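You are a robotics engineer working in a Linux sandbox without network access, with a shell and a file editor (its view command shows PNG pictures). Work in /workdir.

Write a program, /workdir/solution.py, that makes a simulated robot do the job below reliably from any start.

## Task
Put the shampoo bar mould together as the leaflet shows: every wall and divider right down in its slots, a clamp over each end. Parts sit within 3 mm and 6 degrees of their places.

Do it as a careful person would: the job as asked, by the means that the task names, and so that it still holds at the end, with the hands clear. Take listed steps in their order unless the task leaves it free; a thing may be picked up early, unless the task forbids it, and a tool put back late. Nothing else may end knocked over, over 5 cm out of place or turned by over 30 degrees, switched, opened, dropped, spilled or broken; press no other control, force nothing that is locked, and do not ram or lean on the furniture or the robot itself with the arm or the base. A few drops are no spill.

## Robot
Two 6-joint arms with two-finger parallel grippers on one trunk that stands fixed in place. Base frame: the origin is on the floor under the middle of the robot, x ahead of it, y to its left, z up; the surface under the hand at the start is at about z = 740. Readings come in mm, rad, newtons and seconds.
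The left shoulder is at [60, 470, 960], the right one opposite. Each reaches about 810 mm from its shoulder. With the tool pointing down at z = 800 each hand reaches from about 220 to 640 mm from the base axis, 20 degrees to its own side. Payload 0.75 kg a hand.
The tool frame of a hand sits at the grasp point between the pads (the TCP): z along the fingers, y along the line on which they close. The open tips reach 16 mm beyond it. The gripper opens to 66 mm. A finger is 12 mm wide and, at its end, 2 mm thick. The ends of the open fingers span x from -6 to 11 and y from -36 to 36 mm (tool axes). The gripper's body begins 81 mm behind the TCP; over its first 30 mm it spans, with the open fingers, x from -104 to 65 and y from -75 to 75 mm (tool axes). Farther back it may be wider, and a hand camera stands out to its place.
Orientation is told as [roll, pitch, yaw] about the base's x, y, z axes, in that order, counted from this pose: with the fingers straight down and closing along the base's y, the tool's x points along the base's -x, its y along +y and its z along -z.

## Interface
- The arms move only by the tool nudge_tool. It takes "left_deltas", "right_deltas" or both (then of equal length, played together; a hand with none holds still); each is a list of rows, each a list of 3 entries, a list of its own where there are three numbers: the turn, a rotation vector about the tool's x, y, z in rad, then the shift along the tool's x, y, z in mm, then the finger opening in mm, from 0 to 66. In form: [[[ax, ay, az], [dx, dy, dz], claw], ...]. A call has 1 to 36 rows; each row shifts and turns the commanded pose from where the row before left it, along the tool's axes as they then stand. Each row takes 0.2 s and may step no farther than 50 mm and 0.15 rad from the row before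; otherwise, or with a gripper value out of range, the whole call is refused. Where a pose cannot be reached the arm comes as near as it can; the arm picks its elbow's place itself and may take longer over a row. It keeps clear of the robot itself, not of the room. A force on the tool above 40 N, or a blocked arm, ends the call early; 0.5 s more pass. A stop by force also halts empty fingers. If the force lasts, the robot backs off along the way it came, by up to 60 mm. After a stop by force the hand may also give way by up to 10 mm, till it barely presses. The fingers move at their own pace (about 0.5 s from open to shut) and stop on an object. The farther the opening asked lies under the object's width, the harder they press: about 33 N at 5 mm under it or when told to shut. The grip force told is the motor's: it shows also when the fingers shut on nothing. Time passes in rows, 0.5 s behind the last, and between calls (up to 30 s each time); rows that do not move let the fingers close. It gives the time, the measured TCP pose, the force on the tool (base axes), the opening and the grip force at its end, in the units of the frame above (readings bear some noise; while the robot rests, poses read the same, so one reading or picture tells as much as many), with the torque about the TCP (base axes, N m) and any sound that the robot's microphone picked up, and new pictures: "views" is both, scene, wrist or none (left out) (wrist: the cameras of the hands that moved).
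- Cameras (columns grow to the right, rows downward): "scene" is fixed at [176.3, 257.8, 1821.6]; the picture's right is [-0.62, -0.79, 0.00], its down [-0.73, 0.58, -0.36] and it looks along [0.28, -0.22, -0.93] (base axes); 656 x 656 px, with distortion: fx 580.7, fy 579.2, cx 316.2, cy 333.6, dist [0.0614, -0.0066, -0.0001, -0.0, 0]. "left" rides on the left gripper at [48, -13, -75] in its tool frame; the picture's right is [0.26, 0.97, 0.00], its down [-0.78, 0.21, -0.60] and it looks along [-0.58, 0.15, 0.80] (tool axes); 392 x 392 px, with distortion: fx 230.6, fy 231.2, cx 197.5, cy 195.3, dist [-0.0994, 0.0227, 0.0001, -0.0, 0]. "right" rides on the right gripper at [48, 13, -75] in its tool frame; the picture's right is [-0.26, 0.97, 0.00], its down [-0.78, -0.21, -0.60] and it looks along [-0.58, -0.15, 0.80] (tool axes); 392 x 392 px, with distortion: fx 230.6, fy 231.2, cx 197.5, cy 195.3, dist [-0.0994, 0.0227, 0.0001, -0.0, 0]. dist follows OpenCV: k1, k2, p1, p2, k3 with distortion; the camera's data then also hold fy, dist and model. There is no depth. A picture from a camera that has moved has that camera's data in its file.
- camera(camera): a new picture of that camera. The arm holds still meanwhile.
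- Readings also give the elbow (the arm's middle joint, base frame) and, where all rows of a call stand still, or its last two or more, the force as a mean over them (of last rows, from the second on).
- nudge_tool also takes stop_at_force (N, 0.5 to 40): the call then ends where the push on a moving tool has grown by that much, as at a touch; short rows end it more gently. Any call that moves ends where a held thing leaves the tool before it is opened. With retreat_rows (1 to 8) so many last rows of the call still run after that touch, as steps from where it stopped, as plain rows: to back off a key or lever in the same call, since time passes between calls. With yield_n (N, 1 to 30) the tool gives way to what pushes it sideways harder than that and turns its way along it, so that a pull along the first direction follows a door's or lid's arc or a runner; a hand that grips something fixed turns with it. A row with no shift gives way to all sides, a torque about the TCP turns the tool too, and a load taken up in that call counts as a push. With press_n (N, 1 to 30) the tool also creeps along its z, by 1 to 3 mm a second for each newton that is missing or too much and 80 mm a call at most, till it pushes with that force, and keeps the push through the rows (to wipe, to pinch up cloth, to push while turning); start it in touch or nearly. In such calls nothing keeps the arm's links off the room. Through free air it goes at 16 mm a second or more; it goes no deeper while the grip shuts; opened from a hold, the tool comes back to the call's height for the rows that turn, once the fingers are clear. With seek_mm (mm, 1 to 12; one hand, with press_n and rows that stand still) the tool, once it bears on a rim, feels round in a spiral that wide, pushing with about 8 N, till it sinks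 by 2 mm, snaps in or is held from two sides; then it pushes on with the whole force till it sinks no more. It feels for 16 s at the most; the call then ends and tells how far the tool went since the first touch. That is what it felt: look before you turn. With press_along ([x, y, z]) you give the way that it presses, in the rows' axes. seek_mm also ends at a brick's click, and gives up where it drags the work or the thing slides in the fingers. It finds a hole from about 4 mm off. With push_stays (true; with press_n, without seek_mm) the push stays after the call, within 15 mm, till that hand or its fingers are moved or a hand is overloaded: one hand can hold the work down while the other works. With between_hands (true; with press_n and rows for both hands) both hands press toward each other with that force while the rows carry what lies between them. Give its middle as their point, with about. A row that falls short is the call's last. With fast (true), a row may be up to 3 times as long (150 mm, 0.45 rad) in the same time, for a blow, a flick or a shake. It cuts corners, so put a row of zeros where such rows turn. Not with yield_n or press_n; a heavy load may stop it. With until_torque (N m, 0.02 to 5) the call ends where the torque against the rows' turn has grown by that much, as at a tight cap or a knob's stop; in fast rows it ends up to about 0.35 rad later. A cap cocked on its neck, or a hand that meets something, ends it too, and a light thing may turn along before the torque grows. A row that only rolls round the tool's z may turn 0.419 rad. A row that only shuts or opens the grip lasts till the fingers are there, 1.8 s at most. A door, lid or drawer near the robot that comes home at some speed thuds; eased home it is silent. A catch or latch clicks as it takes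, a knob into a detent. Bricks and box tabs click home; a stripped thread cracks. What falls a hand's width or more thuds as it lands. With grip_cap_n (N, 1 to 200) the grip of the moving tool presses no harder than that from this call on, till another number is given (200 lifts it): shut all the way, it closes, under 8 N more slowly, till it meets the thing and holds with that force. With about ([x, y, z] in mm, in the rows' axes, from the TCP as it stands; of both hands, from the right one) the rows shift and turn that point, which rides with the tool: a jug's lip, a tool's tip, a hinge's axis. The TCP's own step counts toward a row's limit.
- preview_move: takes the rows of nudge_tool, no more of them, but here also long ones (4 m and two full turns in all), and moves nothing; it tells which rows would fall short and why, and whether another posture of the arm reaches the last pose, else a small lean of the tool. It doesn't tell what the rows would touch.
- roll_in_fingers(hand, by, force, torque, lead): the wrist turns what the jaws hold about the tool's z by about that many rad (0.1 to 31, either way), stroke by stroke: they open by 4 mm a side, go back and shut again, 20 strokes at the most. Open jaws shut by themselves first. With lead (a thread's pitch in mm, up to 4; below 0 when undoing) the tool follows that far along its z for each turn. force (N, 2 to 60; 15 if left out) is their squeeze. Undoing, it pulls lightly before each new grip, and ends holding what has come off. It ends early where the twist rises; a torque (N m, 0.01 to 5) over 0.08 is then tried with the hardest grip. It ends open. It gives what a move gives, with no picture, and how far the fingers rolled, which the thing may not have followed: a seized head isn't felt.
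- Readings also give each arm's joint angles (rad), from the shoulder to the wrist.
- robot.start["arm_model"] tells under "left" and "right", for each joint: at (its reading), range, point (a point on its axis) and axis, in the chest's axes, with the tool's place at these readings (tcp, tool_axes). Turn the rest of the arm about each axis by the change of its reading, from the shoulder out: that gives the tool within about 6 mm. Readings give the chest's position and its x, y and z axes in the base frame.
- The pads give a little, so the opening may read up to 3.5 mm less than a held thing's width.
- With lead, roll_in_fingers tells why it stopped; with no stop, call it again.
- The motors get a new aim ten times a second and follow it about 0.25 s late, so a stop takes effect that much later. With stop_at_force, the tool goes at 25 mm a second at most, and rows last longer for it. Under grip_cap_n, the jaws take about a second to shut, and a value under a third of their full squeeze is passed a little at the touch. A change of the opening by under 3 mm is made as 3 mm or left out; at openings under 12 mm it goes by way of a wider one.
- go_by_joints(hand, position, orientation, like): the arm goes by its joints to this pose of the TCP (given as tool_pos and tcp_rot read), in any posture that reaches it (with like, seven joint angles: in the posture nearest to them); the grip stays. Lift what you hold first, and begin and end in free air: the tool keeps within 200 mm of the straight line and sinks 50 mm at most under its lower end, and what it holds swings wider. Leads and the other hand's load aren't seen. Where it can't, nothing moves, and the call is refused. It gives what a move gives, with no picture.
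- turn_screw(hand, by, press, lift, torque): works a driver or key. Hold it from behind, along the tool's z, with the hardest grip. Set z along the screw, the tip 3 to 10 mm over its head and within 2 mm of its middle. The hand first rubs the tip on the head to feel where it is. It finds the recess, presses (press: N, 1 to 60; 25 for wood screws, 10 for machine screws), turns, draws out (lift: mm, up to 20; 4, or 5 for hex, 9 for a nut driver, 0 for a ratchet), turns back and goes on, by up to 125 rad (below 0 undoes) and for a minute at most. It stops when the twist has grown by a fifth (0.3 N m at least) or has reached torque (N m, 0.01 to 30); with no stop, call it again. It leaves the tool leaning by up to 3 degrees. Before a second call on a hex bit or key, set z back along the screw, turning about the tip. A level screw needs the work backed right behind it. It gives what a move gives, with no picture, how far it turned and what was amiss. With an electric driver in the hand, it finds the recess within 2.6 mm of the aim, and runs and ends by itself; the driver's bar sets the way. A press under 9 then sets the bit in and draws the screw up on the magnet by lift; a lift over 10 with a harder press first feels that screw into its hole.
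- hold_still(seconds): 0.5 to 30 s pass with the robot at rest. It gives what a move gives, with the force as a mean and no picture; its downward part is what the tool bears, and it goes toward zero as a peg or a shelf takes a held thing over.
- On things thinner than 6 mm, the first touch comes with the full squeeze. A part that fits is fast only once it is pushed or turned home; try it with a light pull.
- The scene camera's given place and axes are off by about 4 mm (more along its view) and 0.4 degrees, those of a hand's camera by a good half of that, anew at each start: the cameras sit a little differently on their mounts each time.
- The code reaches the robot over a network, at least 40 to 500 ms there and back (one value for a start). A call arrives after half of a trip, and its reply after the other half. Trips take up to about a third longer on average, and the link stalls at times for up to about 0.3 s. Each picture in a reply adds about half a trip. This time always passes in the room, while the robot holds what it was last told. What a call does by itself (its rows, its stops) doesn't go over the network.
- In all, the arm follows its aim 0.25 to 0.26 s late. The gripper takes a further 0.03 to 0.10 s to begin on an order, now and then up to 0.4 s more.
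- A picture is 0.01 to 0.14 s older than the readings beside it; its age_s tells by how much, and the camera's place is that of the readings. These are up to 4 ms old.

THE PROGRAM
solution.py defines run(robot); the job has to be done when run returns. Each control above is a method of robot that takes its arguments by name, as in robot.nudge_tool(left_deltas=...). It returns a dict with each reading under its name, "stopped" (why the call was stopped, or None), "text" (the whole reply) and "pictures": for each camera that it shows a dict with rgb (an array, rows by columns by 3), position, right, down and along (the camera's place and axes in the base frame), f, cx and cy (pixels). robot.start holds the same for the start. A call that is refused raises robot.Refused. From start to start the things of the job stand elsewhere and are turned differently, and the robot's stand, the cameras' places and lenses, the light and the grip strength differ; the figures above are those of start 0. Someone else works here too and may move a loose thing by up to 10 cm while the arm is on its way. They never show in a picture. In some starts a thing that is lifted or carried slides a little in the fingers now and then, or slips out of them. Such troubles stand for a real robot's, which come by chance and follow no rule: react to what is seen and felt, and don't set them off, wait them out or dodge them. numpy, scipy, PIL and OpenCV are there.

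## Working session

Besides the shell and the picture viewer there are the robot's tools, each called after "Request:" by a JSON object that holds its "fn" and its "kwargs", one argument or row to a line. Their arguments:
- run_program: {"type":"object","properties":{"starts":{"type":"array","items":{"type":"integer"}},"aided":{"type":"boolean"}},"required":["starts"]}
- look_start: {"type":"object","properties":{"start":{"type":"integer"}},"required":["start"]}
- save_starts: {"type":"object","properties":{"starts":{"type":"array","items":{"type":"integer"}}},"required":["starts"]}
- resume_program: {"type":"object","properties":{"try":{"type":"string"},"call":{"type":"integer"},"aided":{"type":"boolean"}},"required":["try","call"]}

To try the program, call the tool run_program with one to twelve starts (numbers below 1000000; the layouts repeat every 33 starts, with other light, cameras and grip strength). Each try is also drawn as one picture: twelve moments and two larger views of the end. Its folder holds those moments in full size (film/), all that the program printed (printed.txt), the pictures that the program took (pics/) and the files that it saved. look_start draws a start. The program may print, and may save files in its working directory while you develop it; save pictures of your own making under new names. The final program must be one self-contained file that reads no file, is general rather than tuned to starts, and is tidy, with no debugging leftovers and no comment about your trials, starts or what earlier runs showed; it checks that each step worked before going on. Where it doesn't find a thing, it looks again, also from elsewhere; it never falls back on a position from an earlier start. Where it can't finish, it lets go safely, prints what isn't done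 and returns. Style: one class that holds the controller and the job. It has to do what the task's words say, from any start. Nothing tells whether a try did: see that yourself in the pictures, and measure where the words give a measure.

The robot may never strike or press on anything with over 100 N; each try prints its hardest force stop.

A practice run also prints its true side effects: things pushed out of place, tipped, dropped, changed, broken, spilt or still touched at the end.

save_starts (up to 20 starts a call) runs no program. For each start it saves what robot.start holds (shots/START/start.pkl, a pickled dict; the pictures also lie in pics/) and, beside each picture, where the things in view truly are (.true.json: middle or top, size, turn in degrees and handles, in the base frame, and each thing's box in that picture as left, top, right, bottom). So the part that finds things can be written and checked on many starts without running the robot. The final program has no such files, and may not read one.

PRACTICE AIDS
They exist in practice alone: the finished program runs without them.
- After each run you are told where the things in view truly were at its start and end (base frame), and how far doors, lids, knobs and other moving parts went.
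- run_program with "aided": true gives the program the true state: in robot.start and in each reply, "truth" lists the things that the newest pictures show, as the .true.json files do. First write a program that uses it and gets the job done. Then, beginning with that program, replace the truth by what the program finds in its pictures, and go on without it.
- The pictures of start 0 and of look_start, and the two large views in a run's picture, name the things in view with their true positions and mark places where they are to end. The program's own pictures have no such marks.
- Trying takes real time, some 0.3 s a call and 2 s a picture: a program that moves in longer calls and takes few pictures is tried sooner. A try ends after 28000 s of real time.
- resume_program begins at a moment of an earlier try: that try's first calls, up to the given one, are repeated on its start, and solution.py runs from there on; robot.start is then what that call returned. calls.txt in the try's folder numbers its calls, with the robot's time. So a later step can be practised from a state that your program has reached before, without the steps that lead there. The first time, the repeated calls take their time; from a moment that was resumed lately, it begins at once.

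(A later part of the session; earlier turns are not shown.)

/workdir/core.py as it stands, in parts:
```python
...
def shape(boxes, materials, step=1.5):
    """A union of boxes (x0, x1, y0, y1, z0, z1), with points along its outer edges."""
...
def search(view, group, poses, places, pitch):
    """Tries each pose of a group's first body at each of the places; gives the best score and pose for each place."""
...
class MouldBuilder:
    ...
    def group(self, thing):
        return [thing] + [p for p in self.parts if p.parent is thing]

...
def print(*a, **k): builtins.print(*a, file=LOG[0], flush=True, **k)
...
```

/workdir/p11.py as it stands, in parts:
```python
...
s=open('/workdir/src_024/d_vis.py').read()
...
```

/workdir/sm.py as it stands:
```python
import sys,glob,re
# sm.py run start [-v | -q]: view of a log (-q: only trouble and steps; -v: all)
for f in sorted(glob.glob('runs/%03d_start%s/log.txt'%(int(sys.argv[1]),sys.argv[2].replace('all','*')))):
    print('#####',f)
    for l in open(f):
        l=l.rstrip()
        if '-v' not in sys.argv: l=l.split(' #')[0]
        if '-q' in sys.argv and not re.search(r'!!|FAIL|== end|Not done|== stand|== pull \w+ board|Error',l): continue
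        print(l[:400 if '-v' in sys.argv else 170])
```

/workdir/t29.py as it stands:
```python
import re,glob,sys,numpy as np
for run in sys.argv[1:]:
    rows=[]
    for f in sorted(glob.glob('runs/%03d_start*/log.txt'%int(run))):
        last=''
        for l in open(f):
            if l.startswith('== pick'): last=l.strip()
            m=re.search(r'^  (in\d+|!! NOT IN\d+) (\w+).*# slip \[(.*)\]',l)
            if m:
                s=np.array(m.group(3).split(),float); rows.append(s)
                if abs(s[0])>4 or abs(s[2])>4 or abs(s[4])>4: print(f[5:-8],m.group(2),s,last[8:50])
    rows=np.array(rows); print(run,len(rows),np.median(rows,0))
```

Request:
{"fn": "run_program", "kwargs": {
  "starts": [132,133,134,135,136,138,139,140,141,142,145,150],
  "aided": true
}}

```text
start 132: the program ran to its end; ended at 693 s after 462 calls; force stops 0; side effects: none; picture: runs/032_start132/film.png
truly, at the start (base frame, mm): mould base middle [481.0, 50.0, 752.0], turned -28.0 degrees; mould side middle [501.0, 375.0, 780.0], turned -88.0 degrees; mould end middle [649.0, -188.0, 774.0], turned -90.0 degrees; mould clamp middle [448.0, -258.0, 774.0], turned -90.0 degrees; mould side middle [565.0, 378.0, 780.0], turned -88.0 degrees; mould end middle [648.0, -332.0, 774.0], turned -90.0 degrees; mould clamp middle [435.0, 411.0, 774.0], turned 72.0 degrees; long divider middle [635.0, 381.0, 774.0], turned -88.0 degrees; short divider middle [514.0, -187.0, 780.0], turned -90.0 degrees; short divider middle [513.0, -331.0, 780.0], turned -90.0 degrees; short divider middle [579.0, -187.0, 780.0], turned -90.0 degrees; short divider middle [578.0, -331.0, 780.0], turned -90.0 degrees; parts board middle [548.0, -259.0, 759.0], turned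 -90.0 degrees; teal t-shirt middle [556.0, -518.0, 776.0], its own corners (two of the hem, then the upper outer ends) [[570.0, -600.0, 746.0], [552.0, -531.0, 745.0], [660.0, -471.0, 745.0], [481.0, -575.0, 745.0]], the middle of its top edge [581.0, -440.0, 750.0], 19% lying open
truly, at the end (base frame, mm): mould base middle [372.0, 41.0, 752.0], turned -44.0 degrees; mould side middle [411.0, 81.0, 783.0], turned 136.0 degrees; mould end middle [297.0, 114.0, 789.0], turned -134.0 degrees; mould clamp middle [447.0, -32.0, 810.0], turned -135.0 degrees; mould side middle [332.0, 1.0, 783.0], turned -44.0 degrees; mould end middle [448.0, -32.0, 789.0], turned 46.0 degrees; mould clamp middle [296.0, 114.0, 810.0], turned 46.0 degrees; long divider middle [372.0, 41.0, 789.0], turned -44.0 degrees; short divider middle [415.0, -1.0, 795.0], turned 46.0 degrees; short divider middle [386.0, 27.0, 795.0], turned 45.0 degrees; short divider middle [358.0, 55.0, 795.0], turned -135.0 degrees; short divider middle [329.0, 83.0, 795.0], turned 45.0 degrees

start 133: the program ran to its end; ended at 988 s after 570 calls; force stops 0; side effects: none; picture: runs/032_start133/film.png
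truly, at the start (base frame, mm): mould base middle [528.0, 16.0, 752.0], turned 168.0 degrees; mould side middle [523.0, 293.0, 780.0], turned -91.0 degrees; mould end middle [655.0, -263.0, 774.0], turned -90.0 degrees; mould clamp middle [370.0, -315.0, 747.0], turned 112.0 degrees; mould side middle [588.0, 293.0, 780.0], turned -91.0 degrees; mould end middle [655.0, -407.0, 774.0], turned -90.0 degrees; mould clamp middle [392.0, 353.0, 767.0], turned -152.0 degrees; long divider middle [658.0, 292.0, 774.0], turned -91.0 degrees; short divider middle [520.0, -263.0, 780.0], turned -90.0 degrees; short divider middle [520.0, -407.0, 780.0], turned -90.0 degrees; short divider middle [585.0, -263.0, 780.0], turned -90.0 degrees; short divider middle [585.0, -407.0, 780.0], turned -90.0 degrees; parts board middle [555.0, -335.0, 759.0], turned -90.0 degrees; parts board middle [558.0, 293.0, 759.0], turned -91.0 degrees
truly, at the end (base frame, mm): mould base middle [363.0, -6.0, 752.0], turned 129.0 degrees; mould side middle [406.0, 30.0, 783.0], turned 129.0 degrees; mould end middle [296.0, 76.0, 789.0], turned -140.0 degrees; mould clamp middle [429.0, -87.0, 810.0], turned -141.0 degrees; mould side middle [319.0, -41.0, 783.0], turned -51.0 degrees; mould end middle [430.0, -86.0, 789.0], turned 39.0 degrees; mould clamp middle [296.0, 75.0, 810.0], turned 40.0 degrees; long divider middle [363.0, -5.0, 789.0], turned -51.0 degrees; short divider middle [401.0, -51.0, 795.0], turned 40.0 degrees; short divider middle [375.0, -20.0, 795.0], turned 40.0 degrees; short divider middle [350.0, 11.0, 795.0], turned -141.0 degrees; short divider middle [324.0, 42.0, 795.0], turned 39.0 degrees

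start 134: the program ran to its end; ended at 951 s after 496 calls; force stops 0; side effects: none; picture: runs/032_start134/film.png
truly, at the start (base frame, mm): mould base middle [567.0, 63.0, 752.0], turned -87.0 degrees; mould side middle [495.0, 384.0, 780.0], turned -88.0 degrees; mould end middle [651.0, -167.0, 774.0], turned -90.0 degrees; mould clamp middle [390.0, -196.0, 767.0], turned -151.0 degrees; mould side middle [560.0, 386.0, 780.0], turned -88.0 degrees; mould end middle [651.0, -311.0, 774.0], turned -90.0 degrees; mould clamp middle [380.0, 419.0, 767.0], turned -139.0 degrees; long divider middle [630.0, 388.0, 774.0], turned -88.0 degrees; short divider middle [516.0, -168.0, 780.0], turned -90.0 degrees; short divider middle [516.0, -312.0, 780.0], turned -90.0 degrees; short divider middle [581.0, -168.0, 780.0], turned -90.0 degrees; short divider middle [581.0, -312.0, 780.0], turned -90.0 degrees; parts board middle [551.0, -240.0, 759.0], turned -90.0 degrees; teal t-shirt middle [556.0, -518.0, 776.0], its own corners (two of the hem, then the upper outer ends) [[570.0, -600.0, 746.0], [552.0, -531.0, 745.0], [660.0, -471.0, 745.0], [481.0, -575.0, 745.0]], the middle of its top edge [581.0, -440.0, 750.0], 19% lying open
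truly, at the end (base frame, mm): mould base middle [332.0, 62.0, 752.0], turned -54.0 degrees; mould side middle [377.0, 96.0, 783.0], turned 126.0 degrees; mould end middle [270.0, 148.0, 789.0], turned -144.0 degrees; mould clamp middle [393.0, -21.0, 810.0], turned -143.0 degrees; mould side middle [287.0, 30.0, 783.0], turned -54.0 degrees; mould end middle [395.0, -22.0, 789.0], turned 36.0 degrees; mould clamp middle [270.0, 148.0, 810.0], turned -144.0 degrees; long divider middle [332.0, 63.0, 789.0], turned -54.0 degrees; short divider middle [368.0, 15.0, 795.0], turned 36.0 degrees; short divider middle [344.0, 47.0, 795.0], turned 36.0 degrees; short divider middle [321.0, 79.0, 795.0], turned -144.0 degrees; short divider middle [297.0, 112.0, 795.0], turned 36.0 degrees

start 135: the program ran to its end; ended at 814 s after 496 calls; force stops 0; side effects: none; picture: runs/032_start135/film.png
truly, at the start (base frame, mm): mould base middle [569.0, 19.0, 752.0], turned -89.0 degrees; mould side middle [500.0, 324.0, 780.0], turned -93.0 degrees; mould end middle [655.0, -213.0, 774.0], turned -90.0 degrees; mould clamp middle [429.0, -314.0, 772.0], turned -12.0 degrees; mould side middle [564.0, 320.0, 780.0], turned -93.0 degrees; mould end middle [655.0, -357.0, 774.0], turned -90.0 degrees; mould clamp middle [412.0, 318.0, 773.0], turned -103.0 degrees; long divider middle [634.0, 317.0, 774.0], turned -93.0 degrees; short divider middle [520.0, -213.0, 780.0], turned -90.0 degrees; short divider middle [520.0, -357.0, 780.0], turned -90.0 degrees; short divider middle [585.0, -213.0, 780.0], turned -90.0 degrees; short divider middle [585.0, -357.0, 780.0], turned -90.0 degrees; parts board middle [555.0, -285.0, 759.0], turned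 -90.0 degrees; parts board middle [534.0, 322.0, 759.0], turned -93.0 degrees
truly, at the end (base frame, mm): mould base middle [365.0, 1.0, 752.0], turned -61.0 degrees; mould side middle [414.0, 27.0, 783.0], turned 119.0 degrees; mould end middle [315.0, 93.0, 789.0], turned -151.0 degrees; mould clamp middle [415.0, -91.0, 810.0], turned -151.0 degrees; mould side middle [316.0, -26.0, 783.0], turned -61.0 degrees; mould end middle [415.0, -91.0, 789.0], turned 28.0 degrees; mould clamp middle [314.0, 93.0, 810.0], turned -152.0 degrees; long divider middle [365.0, 1.0, 789.0], turned -61.0 degrees; short divider middle [393.0, -52.0, 795.0], turned 29.0 degrees; short divider middle [374.0, -17.0, 795.0], turned 29.0 degrees; short divider middle [355.0, 18.0, 795.0], turned -151.0 degrees; short divider middle [336.0, 53.0, 795.0], turned 29.0 degrees

start 136: the program ran to its end; ended at 747 s after 474 calls; force stops 0; side effects: none; picture: runs/032_start136/film.png
truly, at the start (base frame, mm): mould base middle [528.0, -18.0, 752.0], turned -89.0 degrees; mould side middle [514.0, 278.0, 780.0], turned -90.0 degrees; mould end middle [655.0, -263.0, 774.0], turned -90.0 degrees; mould clamp middle [370.0, -357.0, 763.0], turned -61.0 degrees; mould side middle [579.0, 278.0, 780.0], turned -90.0 degrees; mould end middle [655.0, -407.0, 774.0], turned -90.0 degrees; mould clamp middle [367.0, 263.0, 763.0], turned 66.0 degrees; long divider middle [649.0, 278.0, 774.0], turned -90.0 degrees; short divider middle [520.0, -263.0, 780.0], turned -90.0 degrees; short divider middle [520.0, -407.0, 780.0], turned -90.0 degrees; short divider middle [585.0, -263.0, 780.0], turned -90.0 degrees; short divider middle [585.0, -407.0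, 780.0], turned -90.0 degrees; parts board middle [555.0, -335.0, 759.0], turned -90.0 degrees
truly, at the end (base frame, mm): mould base middle [361.0, -11.0, 752.0], turned -56.0 degrees; mould side middle [407.0, 20.0, 783.0], turned 124.0 degrees; mould end middle [302.0, 76.0, 789.0], turned -146.0 degrees; mould clamp middle [420.0, -98.0, 810.0], turned -146.0 degrees; mould side middle [314.0, -43.0, 783.0], turned -56.0 degrees; mould end middle [421.0, -98.0, 789.0], turned 34.0 degrees; mould clamp middle [302.0, 75.0, 810.0], turned 35.0 degrees; long divider middle [361.0, -11.0, 789.0], turned -56.0 degrees; short divider middle [395.0, -61.0, 795.0], turned 34.0 degrees; short divider middle [373.0, -27.0, 795.0], turned 34.0 degrees; short divider middle [350.0, 6.0, 795.0], turned -146.0 degrees; short divider middle [328.0, 38.0, 795.0], turned 34.0 degrees

start 138: the program ran to its end; ended at 709 s after 463 calls; force stops 0; side effects: none; picture: runs/032_start138/film.png
truly, at the start (base frame, mm): mould base middle [521.0, -44.0, 752.0], turned -86.0 degrees; mould side middle [520.0, 275.0, 780.0], turned -90.0 degrees; mould end middle [657.0, -275.0, 774.0], turned -90.0 degrees; mould clamp middle [415.0, -326.0, 763.0], turned -92.0 degrees; mould side middle [585.0, 275.0, 780.0], turned -90.0 degrees; mould end middle [657.0, -419.0, 774.0], turned -90.0 degrees; mould clamp middle [365.0, 267.0, 763.0], turned -59.0 degrees; long divider middle [655.0, 275.0, 774.0], turned -90.0 degrees; short divider middle [522.0, -275.0, 780.0], turned -90.0 degrees; short divider middle [522.0, -419.0, 780.0], turned -90.0 degrees; short divider middle [587.0, -275.0, 780.0], turned -90.0 degrees; short divider middle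 [587.0, -419.0, 780.0], turned -90.0 degrees; parts board middle [557.0, -347.0, 759.0], turned -90.0 degrees; teal t-shirt middle [556.0, -618.0, 776.0], its own corners (two of the hem, then the upper outer ends) [[569.0, -700.0, 746.0], [552.0, -631.0, 745.0], [660.0, -571.0, 745.0], [481.0, -675.0, 745.0]], the middle of its top edge [581.0, -540.0, 750.0], 19% lying open; laundry tub middle [565.0, -626.0, 782.0], turned -90.0 degrees
truly, at the end (base frame, mm): mould base middle [326.0, -13.0, 752.0], turned -51.0 degrees; mould side middle [370.0, 22.0, 783.0], turned 129.0 degrees; mould end middle [392.0, -94.0, 789.0], turned 39.0 degrees; mould clamp middle [392.0, -94.0, 810.0], turned -142.0 degrees; mould side middle [282.0, -48.0, 783.0], turned -51.0 degrees; mould end middle [261.0, 70.0, 789.0], turned -141.0 degrees; mould clamp middle [260.0, 69.0, 810.0], turned -141.0 degrees; long divider middle [326.0, -12.0, 789.0], turned -51.0 degrees; short divider middle [364.0, -59.0, 795.0], turned 38.0 degrees; short divider middle [339.0, -28.0, 795.0], turned 38.0 degrees; short divider middle [314.0, 3.0, 795.0], turned -142.0 degrees; short divider middle [289.0, 34.0, 795.0], turned 39.0 degrees

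start 139: the program ran to its end; ended at 761 s after 471 calls; force stops 0; side effects: none; picture: runs/032_start139/film.png
truly, at the start (base frame, mm): mould base middle [518.0, 42.0, 752.0], turned -169.0 degrees; mould side middle [524.0, 381.0, 780.0], turned -89.0 degrees; mould end middle [652.0, -186.0, 774.0], turned -91.0 degrees; mould clamp middle [353.0, -225.0, 763.0], turned -161.0 degrees; mould side middle [589.0, 382.0, 780.0], turned -89.0 degrees; mould end middle [650.0, -330.0, 774.0], turned -91.0 degrees; mould clamp middle [392.0, 446.0, 763.0], turned 101.0 degrees; long divider middle [659.0, 383.0, 774.0], turned -89.0 degrees; short divider middle [517.0, -184.0, 780.0], turned -91.0 degrees; short divider middle [515.0, -328.0, 780.0], turned -91.0 degrees; short divider middle [582.0, -185.0, 780.0], turned -91.0 degrees; short divider middle [580.0, -329.0, 780.0], turned -91.0 degrees; parts board middle [551.0, -256.0, 759.0], turned -91.0 degrees; parts board middle [559.0, 382.0, 759.0], turned -89.0 degrees; teal t-shirt middle [556.0, -518.0, 776.0], its own corners (two of the hem, then the upper outer ends) [[569.0, -600.0, 746.0], [552.0, -531.0, 745.0], [660.0, -471.0, 745.0], [481.0, -575.0, 745.0]], the middle of its top edge [581.0, -440.0, 750.0], 19% lying open
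truly, at the end (base frame, mm): mould base middle [348.0, 51.0, 752.0], turned 131.0 degrees; mould side middle [391.0, 87.0, 783.0], turned 131.0 degrees; mould end middle [280.0, 130.0, 789.0], turned -139.0 degrees; mould clamp middle [417.0, -29.0, 810.0], turned -139.0 degrees; mould side middle [306.0, 14.0, 783.0], turned -49.0 degrees; mould end middle [418.0, -29.0, 789.0], turned 41.0 degrees; mould clamp middle [280.0, 130.0, 810.0], turned -139.0 degrees; long divider middle [349.0, 50.0, 789.0], turned -49.0 degrees; short divider middle [388.0, 5.0, 795.0], turned -139.0 degrees; short divider middle [362.0, 35.0, 795.0], turned 41.0 degrees; short divider middle [336.0, 65.0, 795.0], turned -139.0 degrees; short divider middle [310.0, 96.0, 795.0], turned 41.0 degrees

start 140: the program ran to its end; ended at 1145 s after 556 calls; force stops 0; side effects: none; picture: runs/032_start140/film.png
truly, at the start (base frame, mm): mould base middle [586.0, 68.0, 752.0], turned -90.0 degrees; mould side middle [483.0, 369.0, 780.0], turned -92.0 degrees; mould end middle [655.0, -163.0, 774.0], turned -90.0 degrees; mould clamp middle [366.0, -243.0, 763.0], turned -94.0 degrees; mould side middle [548.0, 366.0, 780.0], turned -92.0 degrees; mould end middle [655.0, -307.0, 774.0], turned -90.0 degrees; mould clamp middle [363.0, 439.0, 767.0], turned -157.0 degrees; long divider middle [618.0, 364.0, 774.0], turned -92.0 degrees; short divider middle [520.0, -163.0, 780.0], turned -90.0 degrees; short divider middle [520.0, -307.0, 780.0], turned -90.0 degrees; short divider middle [585.0, -163.0, 780.0], turned -90.0 degrees; short divider middle [585.0, -307.0, 780.0], turned -90.0 degrees; parts board middle [555.0, -235.0, 759.0], turned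 -90.0 degrees; parts board middle [518.0, 368.0, 759.0], turned -92.0 degrees; teal t-shirt middle [556.0, -518.0, 776.0], its own corners (two of the hem, then the upper outer ends) [[569.0, -600.0, 746.0], [552.0, -531.0, 745.0], [660.0, -471.0, 745.0], [481.0, -575.0, 745.0]], the middle of its top edge [581.0, -440.0, 750.0], 19% lying open
truly, at the end (base frame, mm): mould base middle [340.0, 57.0, 752.0], turned -53.0 degrees; mould side middle [385.0, 91.0, 783.0], turned 127.0 degrees; mould end middle [278.0, 142.0, 789.0], turned -143.0 degrees; mould clamp middle [402.0, -26.0, 810.0], turned -144.0 degrees; mould side middle [295.0, 24.0, 783.0], turned -53.0 degrees; mould end middle [404.0, -27.0, 789.0], turned 37.0 degrees; mould clamp middle [278.0, 140.0, 810.0], turned -143.0 degrees; long divider middle [341.0, 57.0, 789.0], turned -53.0 degrees; short divider middle [376.0, 9.0, 795.0], turned -143.0 degrees; short divider middle [352.0, 41.0, 795.0], turned 37.0 degrees; short divider middle [328.0, 74.0, 795.0], turned -143.0 degrees; short divider middle [304.0, 105.0, 795.0], turned 37.0 degrees

start 141: the program ran to its end; ended at 847 s after 522 calls; force stops 0; side effects: none; picture: runs/032_start141/film.png
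truly, at the start (base frame, mm): mould base middle [525.0, -40.0, 752.0], turned -167.0 degrees; mould side middle [490.0, 254.0, 780.0], turned -78.0 degrees; mould end middle [655.0, -261.0, 774.0], turned -91.0 degrees; mould clamp middle [409.0, -358.0, 754.0], turned 135.0 degrees; mould side middle [554.0, 267.0, 780.0], turned -78.0 degrees; mould end middle [652.0, -405.0, 774.0], turned -91.0 degrees; mould clamp middle [346.0, 275.0, 767.0], turned -35.0 degrees; long divider middle [623.0, 281.0, 774.0], turned -78.0 degrees; short divider middle [520.0, -258.0, 780.0], turned -91.0 degrees; short divider middle [517.0, -402.0, 780.0], turned -91.0 degrees; short divider middle [585.0, -259.0, 780.0], turned -91.0 degrees; short divider middle [582.0, -403.0, 780.0], turned -91.0 degrees; parts board middle [553.0, -331.0, 759.0], turned -91.0 degrees; parts board middle [525.0, 261.0, 759.0], turned -78.0 degrees; teal t-shirt middle [556.0, -618.0, 776.0], its own corners (two of the hem, then the upper outer ends) [[569.0, -700.0, 746.0], [552.0, -631.0, 745.0], [660.0, -571.0, 745.0], [481.0, -675.0, 745.0]], the middle of its top edge [581.0, -540.0, 750.0], 19% lying open; laundry tub middle [565.0, -626.0, 782.0], turned -90.0 degrees
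truly, at the end (base frame, mm): mould base middle [351.0, -3.0, 752.0], turned 135.0 degrees; mould side middle [390.0, 37.0, 783.0], turned 135.0 degrees; mould end middle [276.0, 72.0, 789.0], turned -135.0 degrees; mould clamp middle [425.0, -77.0, 810.0], turned -134.0 degrees; mould side middle [311.0, -42.0, 783.0], turned -45.0 degrees; mould end middle [426.0, -76.0, 789.0], turned 45.0 degrees; mould clamp middle [276.0, 71.0, 810.0], turned -135.0 degrees; long divider middle [351.0, -2.0, 789.0], turned -45.0 degrees; short divider middle [393.0, -44.0, 795.0], turned 45.0 degrees; short divider middle [365.0, -16.0, 795.0], turned 45.0 degrees; short divider middle [336.0, 12.0, 795.0], turned -135.0 degrees; short divider middle [308.0, 40.0, 795.0], turned 45.0 degrees

start 142: the program ran to its end; ended at 1046 s after 585 calls; force stops 0; side effects: none; picture: runs/032_start142/film.png
truly, at the start (base frame, mm): mould base middle [528.0, 114.0, 752.0], turned -7.0 degrees; mould side middle [552.0, 383.0, 780.0], turned -86.0 degrees; mould end middle [705.0, -163.0, 774.0], turned -90.0 degrees; mould clamp middle [505.0, -235.0, 774.0], turned -90.0 degrees; mould side middle [617.0, 387.0, 780.0], turned -86.0 degrees; mould end middle [705.0, -307.0, 774.0], turned -90.0 degrees; mould clamp middle [407.0, 393.0, 767.0], turned -13.0 degrees; long divider middle [687.0, 392.0, 774.0], turned -86.0 degrees; short divider middle [570.0, -163.0, 780.0], turned -90.0 degrees; short divider middle [570.0, -307.0, 780.0], turned -90.0 degrees; short divider middle [635.0, -163.0, 780.0], turned -90.0 degrees; short divider middle [635.0, -307.0, 780.0], turned -90.0 degrees; parts board middle [605.0, -235.0, 759.0], turned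 -90.0 degrees
truly, at the end (base frame, mm): mould base middle [364.0, 53.0, 752.0], turned -48.0 degrees; mould side middle [406.0, 91.0, 783.0], turned 132.0 degrees; mould end middle [295.0, 132.0, 789.0], turned -138.0 degrees; mould clamp middle [434.0, -25.0, 810.0], turned -138.0 degrees; mould side middle [323.0, 16.0, 783.0], turned -48.0 degrees; mould end middle [435.0, -24.0, 789.0], turned 42.0 degrees; mould clamp middle [405.0, 388.0, 767.0], turned -10.0 degrees; long divider middle [365.0, 54.0, 789.0], turned -48.0 degrees; short divider middle [405.0, 9.0, 795.0], turned -138.0 degrees; short divider middle [378.0, 39.0, 795.0], turned 42.0 degrees; short divider middle [351.0, 69.0, 795.0], turned -138.0 degrees; short divider middle [325.0, 99.0, 795.0], turned 42.0 degrees

start 145: the program ran to its end; ended at 931 s after 469 calls; force stops 0; side effects: none; picture: runs/032_start145/film.png
truly, at the start (base frame, mm): mould base middle [539.0, 14.0, 752.0], turned 10.0 degrees; mould side middle [495.0, 290.0, 780.0], turned -88.0 degrees; mould end middle [657.0, -265.0, 774.0], turned -93.0 degrees; mould clamp middle [430.0, -352.0, 772.0], turned -27.0 degrees; mould side middle [560.0, 293.0, 780.0], turned -88.0 degrees; mould end middle [650.0, -409.0, 774.0], turned -93.0 degrees; mould clamp middle [359.0, 279.0, 763.0], turned -83.0 degrees; long divider middle [629.0, 296.0, 774.0], turned -88.0 degrees; short divider middle [522.0, -258.0, 780.0], turned -93.0 degrees; short divider middle [515.0, -402.0, 780.0], turned -93.0 degrees; short divider middle [587.0, -262.0, 780.0], turned -93.0 degrees; short divider middle [580.0, -405.0, 780.0], turned -93.0 degrees; parts board middle [554.0, -332.0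, 759.0], turned -93.0 degrees; parts board middle [530.0, 292.0, 759.0], turned -88.0 degrees; teal t-shirt middle [556.0, -618.0, 776.0], its own corners (two of the hem, then the upper outer ends) [[569.0, -700.0, 746.0], [552.0, -631.0, 745.0], [660.0, -571.0, 745.0], [481.0, -675.0, 745.0]], the middle of its top edge [581.0, -540.0, 750.0], 19% lying open; laundry tub middle [565.0, -626.0, 782.0], turned -90.0 degrees
truly, at the end (base frame, mm): mould base middle [358.0, 16.0, 752.0], turned -47.0 degrees; mould side middle [400.0, 54.0, 783.0], turned 133.0 degrees; mould end middle [287.0, 92.0, 789.0], turned -137.0 degrees; mould clamp middle [430.0, -62.0, 810.0], turned -138.0 degrees; mould side middle [317.0, -23.0, 783.0], turned -47.0 degrees; mould end middle [429.0, -62.0, 789.0], turned 43.0 degrees; mould clamp middle [288.0, 92.0, 810.0], turned -137.0 degrees; long divider middle [358.0, 15.0, 789.0], turned -47.0 degrees; short divider middle [399.0, -29.0, 795.0], turned 43.0 degrees; short divider middle [371.0, 0.0, 795.0], turned 43.0 degrees; short divider middle [344.0, 30.0, 795.0], turned -137.0 degrees; short divider middle [317.0, 59.0, 795.0], turned 43.0 degrees

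start 150: the program ran to its end; ended at 909 s after 569 calls; force stops 0; side effects: none; picture: runs/032_start150/film.png
truly, at the start (base frame, mm): mould base middle [515.0, -44.0, 752.0], turned 28.0 degrees; mould side middle [504.0, 263.0, 780.0], turned -97.0 degrees; mould end middle [649.0, -268.0, 774.0], turned -89.0 degrees; mould clamp middle [374.0, -386.0, 763.0], turned -82.0 degrees; mould side middle [569.0, 256.0, 780.0], turned -97.0 degrees; mould end middle [652.0, -412.0, 774.0], turned -89.0 degrees; mould clamp middle [457.0, 379.0, 756.0], turned 119.0 degrees; long divider middle [639.0, 248.0, 774.0], turned -97.0 degrees; short divider middle [514.0, -270.0, 780.0], turned -89.0 degrees; short divider middle [517.0, -414.0, 780.0], turned -89.0 degrees; short divider middle [579.0, -269.0, 780.0], turned -89.0 degrees; short divider middle [582.0, -413.0, 780.0], turned -89.0 degrees; parts board middle [551.0, -342.0, 759.0], turned -89.0 degrees; parts board middle [539.0, 259.0, 759.0], turned -97.0 degrees
truly, at the end (base frame, mm): mould base middle [362.0, -25.0, 752.0], turned -50.0 degrees; mould side middle [405.0, 11.0, 783.0], turned 130.0 degrees; mould end middle [295.0, 56.0, 789.0], turned -140.0 degrees; mould clamp middle [429.0, -105.0, 810.0], turned -140.0 degrees; mould side middle [319.0, -60.0, 783.0], turned -50.0 degrees; mould end middle [430.0, -105.0, 789.0], turned 40.0 degrees; mould clamp middle [295.0, 56.0, 810.0], turned 40.0 degrees; long divider middle [362.0, -24.0, 789.0], turned -50.0 degrees; short divider middle [401.0, -70.0, 795.0], turned 40.0 degrees; short divider middle [375.0, -39.0, 795.0], turned 40.0 degrees; short divider middle [350.0, -9.0, 795.0], turned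 40.0 degrees; short divider middle [324.0, 22.0, 795.0], turned 40.0 degrees
```

```bash
cd /workdir; python sm.py 32 all -q | cut -c1-150 | awk '/#####/{n=0} {n++; if(n<=14 || /== end|Not done/) print}'; python t29.py 32
```

```text
##### runs/032_start132/log.txt
  !! NOT IN1 short near [2.2 0.8 50.1] far [2.3 1.2 48.3] F [-1 -2 8]
== end t 693.3 fitted 11
##### runs/032_start133/log.txt
  !! stop left [168 163 963] t 110.4 None ['11 (row 11: the arm would meet the other arm; short by 9.0 mm and 0.07 rad)']
  !! SETBACK the left arm was stopped on its way t 110.4 L 20 l w 66.0 z 963 r w 66.0 z 883
  !! NOT IN3 long near [1.0 1.0 43.1] far [1.1 0.3 48.2] F [-2 5 -0]
== stand up right
== end t 988.0 fitted 11
##### runs/032_start134/log.txt
== end t 951.2 fitted 11
##### runs/032_start135/log.txt
== end t 813.6 fitted 11
##### runs/032_start136/log.txt
  !! SETBACK the base is not in the fingers t 77.3 L 11 l w 66.0 z 976 r w 0.0 z 784
== end t 746.7 fitted 11
##### runs/032_start138/log.txt
  !! NOT IN1 end near [0.3 0.1 48.9] far [0.3 -0.8 49.6] F [4 5 5]
== end t 708.5 fitted 11
##### runs/032_start139/log.txt
== end t 761.1 fitted 11
##### runs/032_start140/log.txt
    L11 FAIL base 0.00 abs [72.6 17.7] yaw -89 true -86
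  !! SETBACK the base is not where it was t 79.8 L 11 l w 66.1 z 829 r w 66.1 z 973
  !! NOT IN2 end near [-2.5 2.5 50.5] far [-2.5 3.4 50.8] F [0 2 5]
  !! stop left [364 440 817] t 1007.3 e tool; the commanded pose is now the measured one []
  !! SETBACK the clamp has slipped out of the fingers t 1007.3 L 103 l w 0.0 z 817 r w 66.1 z 961
== end t 1144.7 fitted 11
##### runs/032_start141/log.txt
== stand up right
== end t 847.0 fitted 11
##### runs/032_start142/log.txt
== pull right board [609.3 -233.2] -91 -> [563.3 -252.9] -91 room [-57 -72 -87]
    L95 FAIL clamp 0.00 abs [1.1 4.7 1.8] dyaw 1 tilt 4
  !! SETBACK the clamp is not where it was t 756.6 L 95 l w 65.7 z 859 r w 66.0 z 948
    L101 FAIL clamp 0.00 abs [-3.2 1.7 14.2] dyaw 0 tilt 4
  !! SETBACK the clamp is not where it was t 802.2 L 101 l w 65.7 z 871 r w 66.0 z 941
  !! SETBACK the clamp is not in the fingers t 858.6 L 107 l w 0.0 z 803 r w 66.0 z 943
    L110 FAIL clamp 0.00 abs [-8.2 9.4 12.0] dyaw -3 tilt 4
  !! SETBACK the clamp is not where it was t 894.3 L 110 l w 65.7 z 870 r w 66.0 z 946
    L116 FAIL clamp 0.00 abs [-2.1 1.4 17.9] dyaw 1 tilt 4
  !! SETBACK the clamp is not where it was t 937.8 L 116 l w 65.7 z 874 r w 66.0 z 940
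Not done, as the clamp is not where it was: clamp
== pull right board [560.3 -247.8] -91 -> [610.9 -231.5] -91 room [31 38 46]
== end t 1045.6 fitted 10
##### runs/032_start145/log.txt
== end t 930.4 fitted 11
##### runs/032_start150/log.txt
  !! stop right [512 -406 840] t 456.8 e tool; the commanded pose is now the measured one []
  !! SETBACK the short divider has slipped out of the fingers t 456.8 L 63 l w 66.0 z 971 r w 0.0 z 840
== stand up left
  !! SETBACK the clamp is not in the fingers t 702.2 L 92 l w 0.0 z 782 r w 28.2 z 873
== stand up left
== end t 908.8 fitted 11
032_start132 side [-0.4 -0.4 -7.6 -0.7 -1.1 -0.2] left side [502 371 780] t 92.1
032_start132 side [ 0.1 -0.3 -4.7 -0.4  1.3 -0. ] left side [565 373 780] t 140.7
032_start132 short [-4.1  0.4 -1.5  0.1  6.1  0.1] right short [513 -190 780] t 353.3
032_start132 short [-4.5  0.3 -1.4  0.1  6.8 -0.2] right short [513 -190 780] t 353.3
032_start132 short [-3.7  0.  -3.8  0.2  7.6 -0. ] right short [575 -337 780] t 536.2
032_start133 end [ 1.3 -0.5 -5.1 -0.4 -1.5  0.4] right end [662 -259 774] t 304.0
032_start134 side [ -2.1   0.2 -16.5   0.4   2.7  -0.5] left side [498 377 780] t 118.3
032_start134 clamp [-6.2 -0.3 -3.  -0.1  0.8  1.7] right clamp [390 -196 764] t 815.1
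032_start135 side [ 1.1 -0.3 -4.2 -0.4 -1.5 -0.2] left side [505 317 780] t 173.8
032_start135 short [-4.6  0.2 -8.5  0.1 -0.4 -0.3] right short [522 -368 780] t 525.0
032_start136 end [-0.8  0.   4.5  0.3  0.1 -0.2] right end [660 -407 774] t 238.4
032_start136 clamp [ 4.6  0.2 -5.3  0.3  0.1  0.1] left clamp [368 261 764] t 680.2
032_start138 end [-1.2  0.1 -1.4 -0.4  4.5  0.4] right end [664 -283 774] t 194.4
032_start138 end [-1.3  0.1 -1.6 -0.4  4.6  0.3] right end [664 -283 774] t 194.4
032_start138 end [ 1.2 -0.2  5.1 -0.  -0.1 -0.2] right end [665 -432 774] t 274.1
032_start139 clamp [ 4.3 -0.4 -7.  -0.3 -3.5  0.9] right clamp [358 -232 765] t 642.0
032_start140 long [ 2.6 -0.1 -5.6 -0.1 -3.1  0.5] left long [624 369 774] t 538.7
032_start141 end [-2.7  0.5 -1.5 -0.1 -8.7 -0.1] right end [649 -409 774] t 216.6
032_start141 short [-3.3  0.3 -1.6 -0.1  4.9 -0.1] right short [518 -256 780] t 390.9
032_start142 side [-1.  -0.2  5.1 -0.3  0.6 -0.2] left side [617 392 780] t 221.2
032_start145 end [ 1.1 -0.5  6.7 -0.2 -0.   0.4] right end [662 -276 774] t 347.1
032_start145 short [ 6.  -0.4  1.  -0.4 -0.3 -0. ] right short [594 -270 780] t 601.9
032_start145 clamp [-1.4  0.5 -5.3 -0.   0.8 -1.3] right clamp [432 -360 771] t 771.3
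032_start150 clamp [-5.   0.3 -0.1 -1.  -0.1 -0.1] right clamp [362 -401 758] t 629.0
32 135 [ 0.   0.   0.2 -0.1  0.   0. ]
```

```bash
cd /workdir && grep -n "== pick left clamp" runs/032_start142/log.txt | head -1; sed -n '/== pick left clamp/,$p' runs/032_start142/log.txt | cut -c1-210 | head -30
```

```text
149:== pick left clamp [407 398 769] t 742.1
== pick left clamp [407 398 769] t 742.1
    L94 base 0.94 abs [6.7 9.1] yaw -49 true -48 # *base 57/57 clamp 11/11 side 146/152 side 149/174 long 124/128 end 48/53 short 51/52 short 69/69 short 55/58 short 56/60 0.4s right jump [1.0 2.5 0.8] [-0.5 -0
    L95 FAIL clamp 0.00 abs [1.1 4.7 1.8] dyaw 1 tilt 4 # board 368/495 *clamp 322/482 2.7s left jump [0.0 0.0 0.0] [0.0 0.0 0.0] q [0.22 -0.01 2.36 -0.05 0.56 0.02]
  !! SETBACK the clamp is not where it was t 756.6 L 95 l w 65.7 z 859 r w 66.0 z 948
    C96 scene base [0.91 0.63] abs [6.6 4.2] yaw -48 true -48
    L97 board 0.85 abs [2.7 3.2] yaw -86 true -86 # *board 270/313 0.1s left jump [-1.8 -1.5 -2.5] [0.2 -0.1 -0.1] q [0.36 0.02 2.00 -0.05 1.12 0.16]
    L98 board 0.91 abs [2.7 3.3] yaw -86 true -86 # *board 261/282 0.1s left jump [0.7 -2.8 4.2] [0.5 0.4 0.3] q [0.13 0.02 2.00 -0.03 1.13 -0.07]
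    K99 at [410 398] [0.81 0.67] abs [-3.2 1.7 14.2] dyaw 0 tilt 4 up [-0.02 0.03 1.00] 2s
== pick left clamp [403 395 781] t 788.1
    L100 base 0.93 abs [6.8 9.1] yaw -49 true -48 # *base 87/87 clamp 7/9 side 138/143 side 149/177 long 123/131 end 47/54 short 52/52 short 68/69 short 54/57 short 58/61 0.5s right jump [-0.0 -0.3 -0.1] [0.0 0
    L101 FAIL clamp 0.00 abs [-3.2 1.7 14.2] dyaw 0 tilt 4 # board 364/482 *clamp 280/455 2.7s left jump [0.0 0.0 0.0] [0.0 0.0 0.0] q [0.23 -0.08 2.41 -0.03 0.51 0.01]
  !! SETBACK the clamp is not where it was t 802.2 L 101 l w 65.7 z 871 r w 66.0 z 941
    C102 scene base [0.90 0.63] abs [6.5 4.3] yaw -48 true -48
    L103 board 0.83 abs [2.7 3.5] yaw -86 true -86 # *board 264/312 0.1s left jump [0.0 -2.3 0.7] [0.5 0.3 0.1] q [0.34 0.02 2.00 -0.05 1.12 0.15]
    L104 board 0.88 abs [2.7 3.4] yaw -86 true -86 # *board 249/279 0.1s left jump [-0.2 0.7 -0.1] [0.1 0.0 -0.1] q [0.11 0.01 2.03 -0.03 1.10 -0.10]
    K105 at [409 401] [0.84] abs [1.2 1.6 7.6] dyaw -1 tilt 4 up [-0.13 0.01 0.99] 3s
== pick left clamp [407 395 775] t 833.6
    L106 base 0.94 abs [6.4 9.2] yaw -49 true -48 # *base 109/109 clamp 16/18 side 142/147 side 153/175 long 121/127 end 46/49 short 65/65 short 65/67 short 54/56 short 55/57 0.5s right jump [0.0 -0.3 0.3] [0.0
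    L107 clamp 0.73 abs [-9.2 4.4 12.0] dyaw 0 tilt 4 # board 361/504 *clamp 289/450 2.9s left jump [1.0 5.5 -2.5] [-0.7 -0.6 0.4] q [0.21 -0.05 2.42 -0.01 0.47 -0.04]
  !! SETBACK the clamp is not in the fingers t 858.6 L 107 l w 0.0 z 803 r w 66.0 z 943
    C108 scene base [0.90 0.62] abs [6.6 4.2] yaw -48 true -48
== pick left clamp [397 397 779] t 875.7
    L109 base 0.93 abs [6.4 8.7] yaw -49 true -48 # *base 108/108 clamp 13/15 side 138/147 side 149/173 long 119/126 end 46/51 short 57/58 short 66/67 short 55/57 short 54/57 0.3s right jump [0.0 -0.1 0.3] [-0.
    L110 FAIL clamp 0.00 abs [-8.2 9.4 12.0] dyaw -3 tilt 4 # board 338/455 *clamp 286/474 2.3s left jump [0.0 0.0 0.0] [0.0 0.0 0.0] q [0.25 -0.05 2.35 -0.04 0.65 0.03]
  !! SETBACK the clamp is not where it was t 894.3 L 110 l w 65.7 z 870 r w 66.0 z 946
    C111 scene base [0.90 0.63] abs [6.5 4.5] yaw -48 true -48
    L112 board 0.86 abs [2.8 3.2] yaw -86 true -86 # *board 278/319 0.1s left jump [0.1 0.6 0.8] [-0.1 -0.0 -0.1] q [0.37 0.03 1.99 -0.05 1.13 0.16]
    L113 board 0.86 abs [2.8 3.2] yaw -86 true -86 # *board 247/282 0.1s left jump [0.3 -0.3 0.1] [0.0 0.0 0.1] q [0.14 0.02 2.01 -0.03 1.10 -0.10]
    K114 at [409 391] [0.78 0.67] abs [-2.1 1.4 17.9] dyaw 1 tilt 4 up [-0.01 0.08 1.00] 2s
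== pick left clamp [403 389 785] t 923.7
```

```bash
cd /workdir && cat kk.py | head -30; python replay.py 32:142 95 95p 107 | cut -c1-200; cp v/m.png v/m1.png; python kk.py 32:142 99z 99pz | cut -c1-200; python - <<'E'
import cv2,numpy as np
a,b=cv2.imread('v/m1.png'),cv2.imread('v/m.png'); print(a.shape,b.shape)
b=cv2.resize(b,None,fx=a.shape[1]/b.shape[1],fy=a.shape[1]/b.shape[1]); cv2.imwrite('v/m.png',np.vstack([a,b]))
E
grep "    K" runs/032_start142/log.txt | head -4
```

```text
"""replay stereo clamp searches: python kk.py run:start n ... -> v/m.png"""
import sys, pickle, cv2, numpy as np
from replay import *
def loadk(run, n):
    state, reading, pics, truth = pickle.load(open('%s/look_%03d.pkl' % (rundir(run), n), 'rb'))
    d, cams, clamp, target, masks = loads(state)
    m = Dev.__new__(Dev); m.__dict__.update(d); m.reading = reading; m.robot = Fake(pics, truth); m.shot = n - 1; m.taken = {}; m.truths = truth
    views = []
    for k in range(len(cams)):
        v = make_view({**pics[k], 'rgb': cv2.imdecode(pics[k]['rgb'], 1)}, body(None, cams[k])); v.mask = masks[k].astype(np.float32); views.append(v)
    return m, views, clamp, target, truth
if __name__ == '__main__':
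    ims = []
    for a in sys.argv[1:]:
        if ':' in a: run = a; continue
        m, views, clamp, target, truth = loadk(run, int(a.rstrip('pz')))
        f = m.clamp_candidates(views, clamp, target)
        if f: clamp.local = f[0][1]
        for v in views: ims.append(crop(v, [clamp], clamp, a, edges='p' not in a, margin=14 * ('z' in a)))
    cv2.imwrite('v/m.png', grid(ims, min(4, len(ims))))
    L95 clamp 0.89 abs [-1.3 0.3 4.1] dyaw 0 tilt 4 # board 226/298 *clamp 212/234 0.2s left jump [-1.9 -2.8 5.1] [0.6 0.5 0.9] q [0.22 -0.01 2.36 -0.05 0.56 0.02]
    L95 clamp 0.89 abs [-1.3 0.3 4.1] dyaw 0 tilt 4 # board 226/298 *clamp 212/234 0.1s left jump [-1.9 -2.8 5.1] [0.6 0.5 0.9] q [0.22 -0.01 2.36 -0.05 0.56 0.02]
    L107 clamp 0.88 abs [0.8 0.2 3.2] dyaw -0 tilt 4 # board 244/298 *clamp 212/236 0.2s left jump [-2.7 0.3 2.3] [0.2 -0.0 0.6] q [0.21 -0.05 2.42 -0.01 0.47 -0.04]
    K99 at [410 398] [0.81 0.67] abs [-3.2 1.7 14.2] dyaw 0 tilt 4 up [-0.02 0.03 1.00] 3s
    K99 at [410 398] [0.81 0.67] abs [-3.2 1.7 14.2] dyaw 0 tilt 4 up [-0.02 0.03 1.00] 3s
(400, 1200, 3) (400, 1600, 3)
    K6 at [474 373] [0.81 0.37] abs [-1.2 2.7 9.5] dyaw 0 tilt 4 up [0.02 0.02 1.00] 3s
    K9 at [513 -231] [0.81 0.31] abs [5.5 3.9 -1.6] dyaw -1 tilt 0 up [0.00 -0.04 1.00] 4s
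    K18 at [515 -266] [0.82 0.39] abs [3.1 4.1 -0.4] dyaw -0 tilt 0 up [-0.01 -0.06 1.00] 4s
    K99 at [410 398] [0.81 0.67] abs [-3.2 1.7 14.2] dyaw 0 tilt 4 up [-0.02 0.03 1.00] 2s
```

View /workdir/v/m.png

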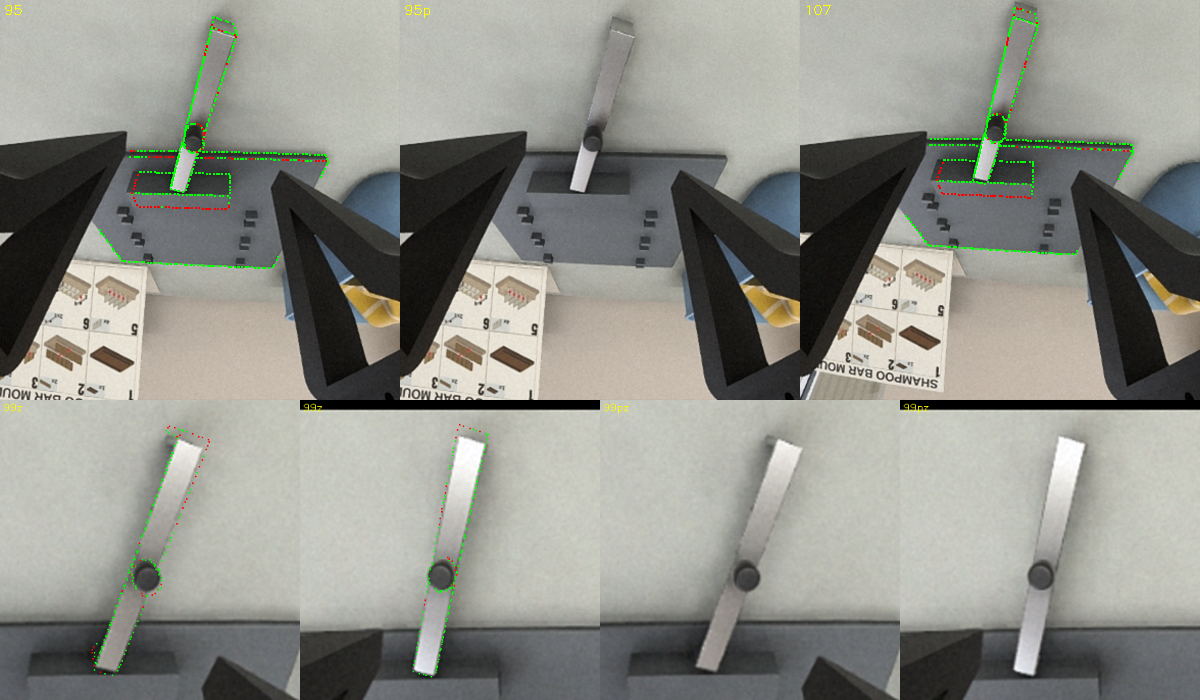

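```bash
cd /workdir && cat > t32.py <<'E'
import re,glob,numpy as np
n=0
for f in sorted(glob.glob('runs/02[0-9]_start*/log.txt')+glob.glob('runs/03[0-9]_start*/log.txt')):
    out=[];fresh=False;inj=False
    for l in open(f):
        if l.startswith('== pick'): fresh=True;n+=1
        if 'DROP' in l: inj=True
        m=re.search(r'^  (in\d+|!! NOT IN\d+) (\w+).*# slip \[(.*)\]',l)
        if m and fresh:
            fresh=False; s=np.array(m.group(3).split(),float)
            if s[2]<-7: out.append('%s(%.0f,%.0f,%.0f)'%(m.group(2),s[0],s[2],s[4]))
        if 'slipped out' in l and 'SETBACK' in l and not inj and 'base' not in l: out.append('OUT '+l.split()[3]+' '+' '.join(l.split()[-10:]))
    if out: print(f[5:-8],'; '.join(out))
print(n)
E
python t32.py | cut -c1-190; grep -B4 -A8 "!! stop" runs/032_start150/log.txt | sed 's/#.*s \(left\|right\)/# \1/' | cut -c1-150; grep -B3 "!! stop" runs/032_start140/log.txt | sed 's/#.*s \(left\|right\)/# \1/' | cut -c1-150
```

```text
021_start18 side(-2,-17,4); end(-2,-8,4)
022_start106 long(1,-8,1)
022_start109 side(0,-18,0)
022_start111 long(-1,-9,3)
022_start112 end(1,-8,-0)
022_start118 OUT clamp l w 65.6 z 989 r w 0.0 z 861
024_start120 end(-3,-12,7); end(19,-33,-30); long(-2,-9,0); OUT clamp l w 65.9 z 951 r w 0.0 z 822
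024_start124 clamp(-5,-11,3)
024_start129 end(3,-13,-0)
024_start130 OUT clamp l w 65.6 z 946 r w 0.0 z 828
029_start104 end(0,-8,-3); short(6,-19,-1); OUT clamp l w 65.5 z 961 r w 0.0 z 820
029_start118 short(1,-17,9)
032_start132 side(-0,-8,-1)
032_start134 side(-2,-16,3)
032_start135 short(-5,-8,-0)
032_start140 OUT clamp l w 0.0 z 817 r w 66.1 z 961
032_start150 OUT short l w 66.0 z 971 r w 0.0 z 840
661
  sits [-0.5 0.4 0.5 -0.5 -0.0 -0.3]
== pick right short [512 -427 780] t 434.6
    L62 base 0.96 abs [-11.0 12.5] yaw -49 true -50 # left jump [-0.5 -0.9 -0.4] [-0.0 -0.2 -0.2] q [1.04 0.07 1.90 0.04 0.57 0.02]
    L63 short 0.91 abs [-3.1 -11.7 -0.0] dyaw 0 tilt 0 # right jump [2.0 -3.2 0.3] [0.4 -0.4 0.7] q [0.32 0.55 1.43 -0.24 1.27 1.98]
  !! stop right [512 -406 840] t 456.8 e tool; the commanded pose is now the measured one []
  !! SETBACK the short divider has slipped out of the fingers t 456.8 L 63 l w 66.0 z 971 r w 0.0 z 840
    C64 scene base [0.92 0.63] abs [-3.6 -11.5] yaw -50 true -50
== pick right short [512 -426 780] t 476.4
    L65 base 0.95 abs [-9.5 8.4] yaw -49 true -50 # left jump [1.1 -3.5 -0.2] [-0.2 -0.2 -0.2] q [1.05 0.15 1.80 0.04 0.59 0.01]
    L66 short 0.91 abs [-3.1 -11.4 0.0] dyaw 0 tilt 0 # right jump [0.2 -0.3 0.2] [0.0 0.2 -0.1] q [0.34 0.56 1.43 -0.25 1.27 2.00]
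  plan cost 0.06 tilt 0 lean -18 tips [-16 0 12] w 3.0 # q [1.00 0.58 1.61 -0.09 0.63 0.40]
    L67 base 0.96 abs [-9.7 8.9] yaw -49 true -50 # left jump [1.0 -2.6 -0.5] [-0.2 0.1 -0.1] q [1.03 0.09 1.88 0.05 0.58 0.01]
    L68 short 0.79 rel [0.8 0.3 0.1] # left jump [0.2 0.0 0.4] [0.2 0.0 0.0] q [1.03 0.08 1.88 0.05 0.58 0.01] right jump [2.4 -3.2 0.3] [0.1 0.1 -0.2
== pick left clamp [365 444 767] t 978.6
    L102 base 0.94 abs [5.1 8.8] yaw -53 true -53 # right jump [2.3 0.3 0.2] [-0.3 0.0 -0.3] q [1.31 0.13 1.94 -0.22 0.34 0.25]
    L103 clamp 0.84 abs [3.6 3.8 0.1] dyaw 1 tilt 4 # left jump [0.7 3.3 -5.7] [-1.2 -1.0 -0.2] q [0.35 -0.14 2.59 -0.60 0.46 1.27]
  !! stop left [364 440 817] t 1007.3 e tool; the commanded pose is now the measured one []
```

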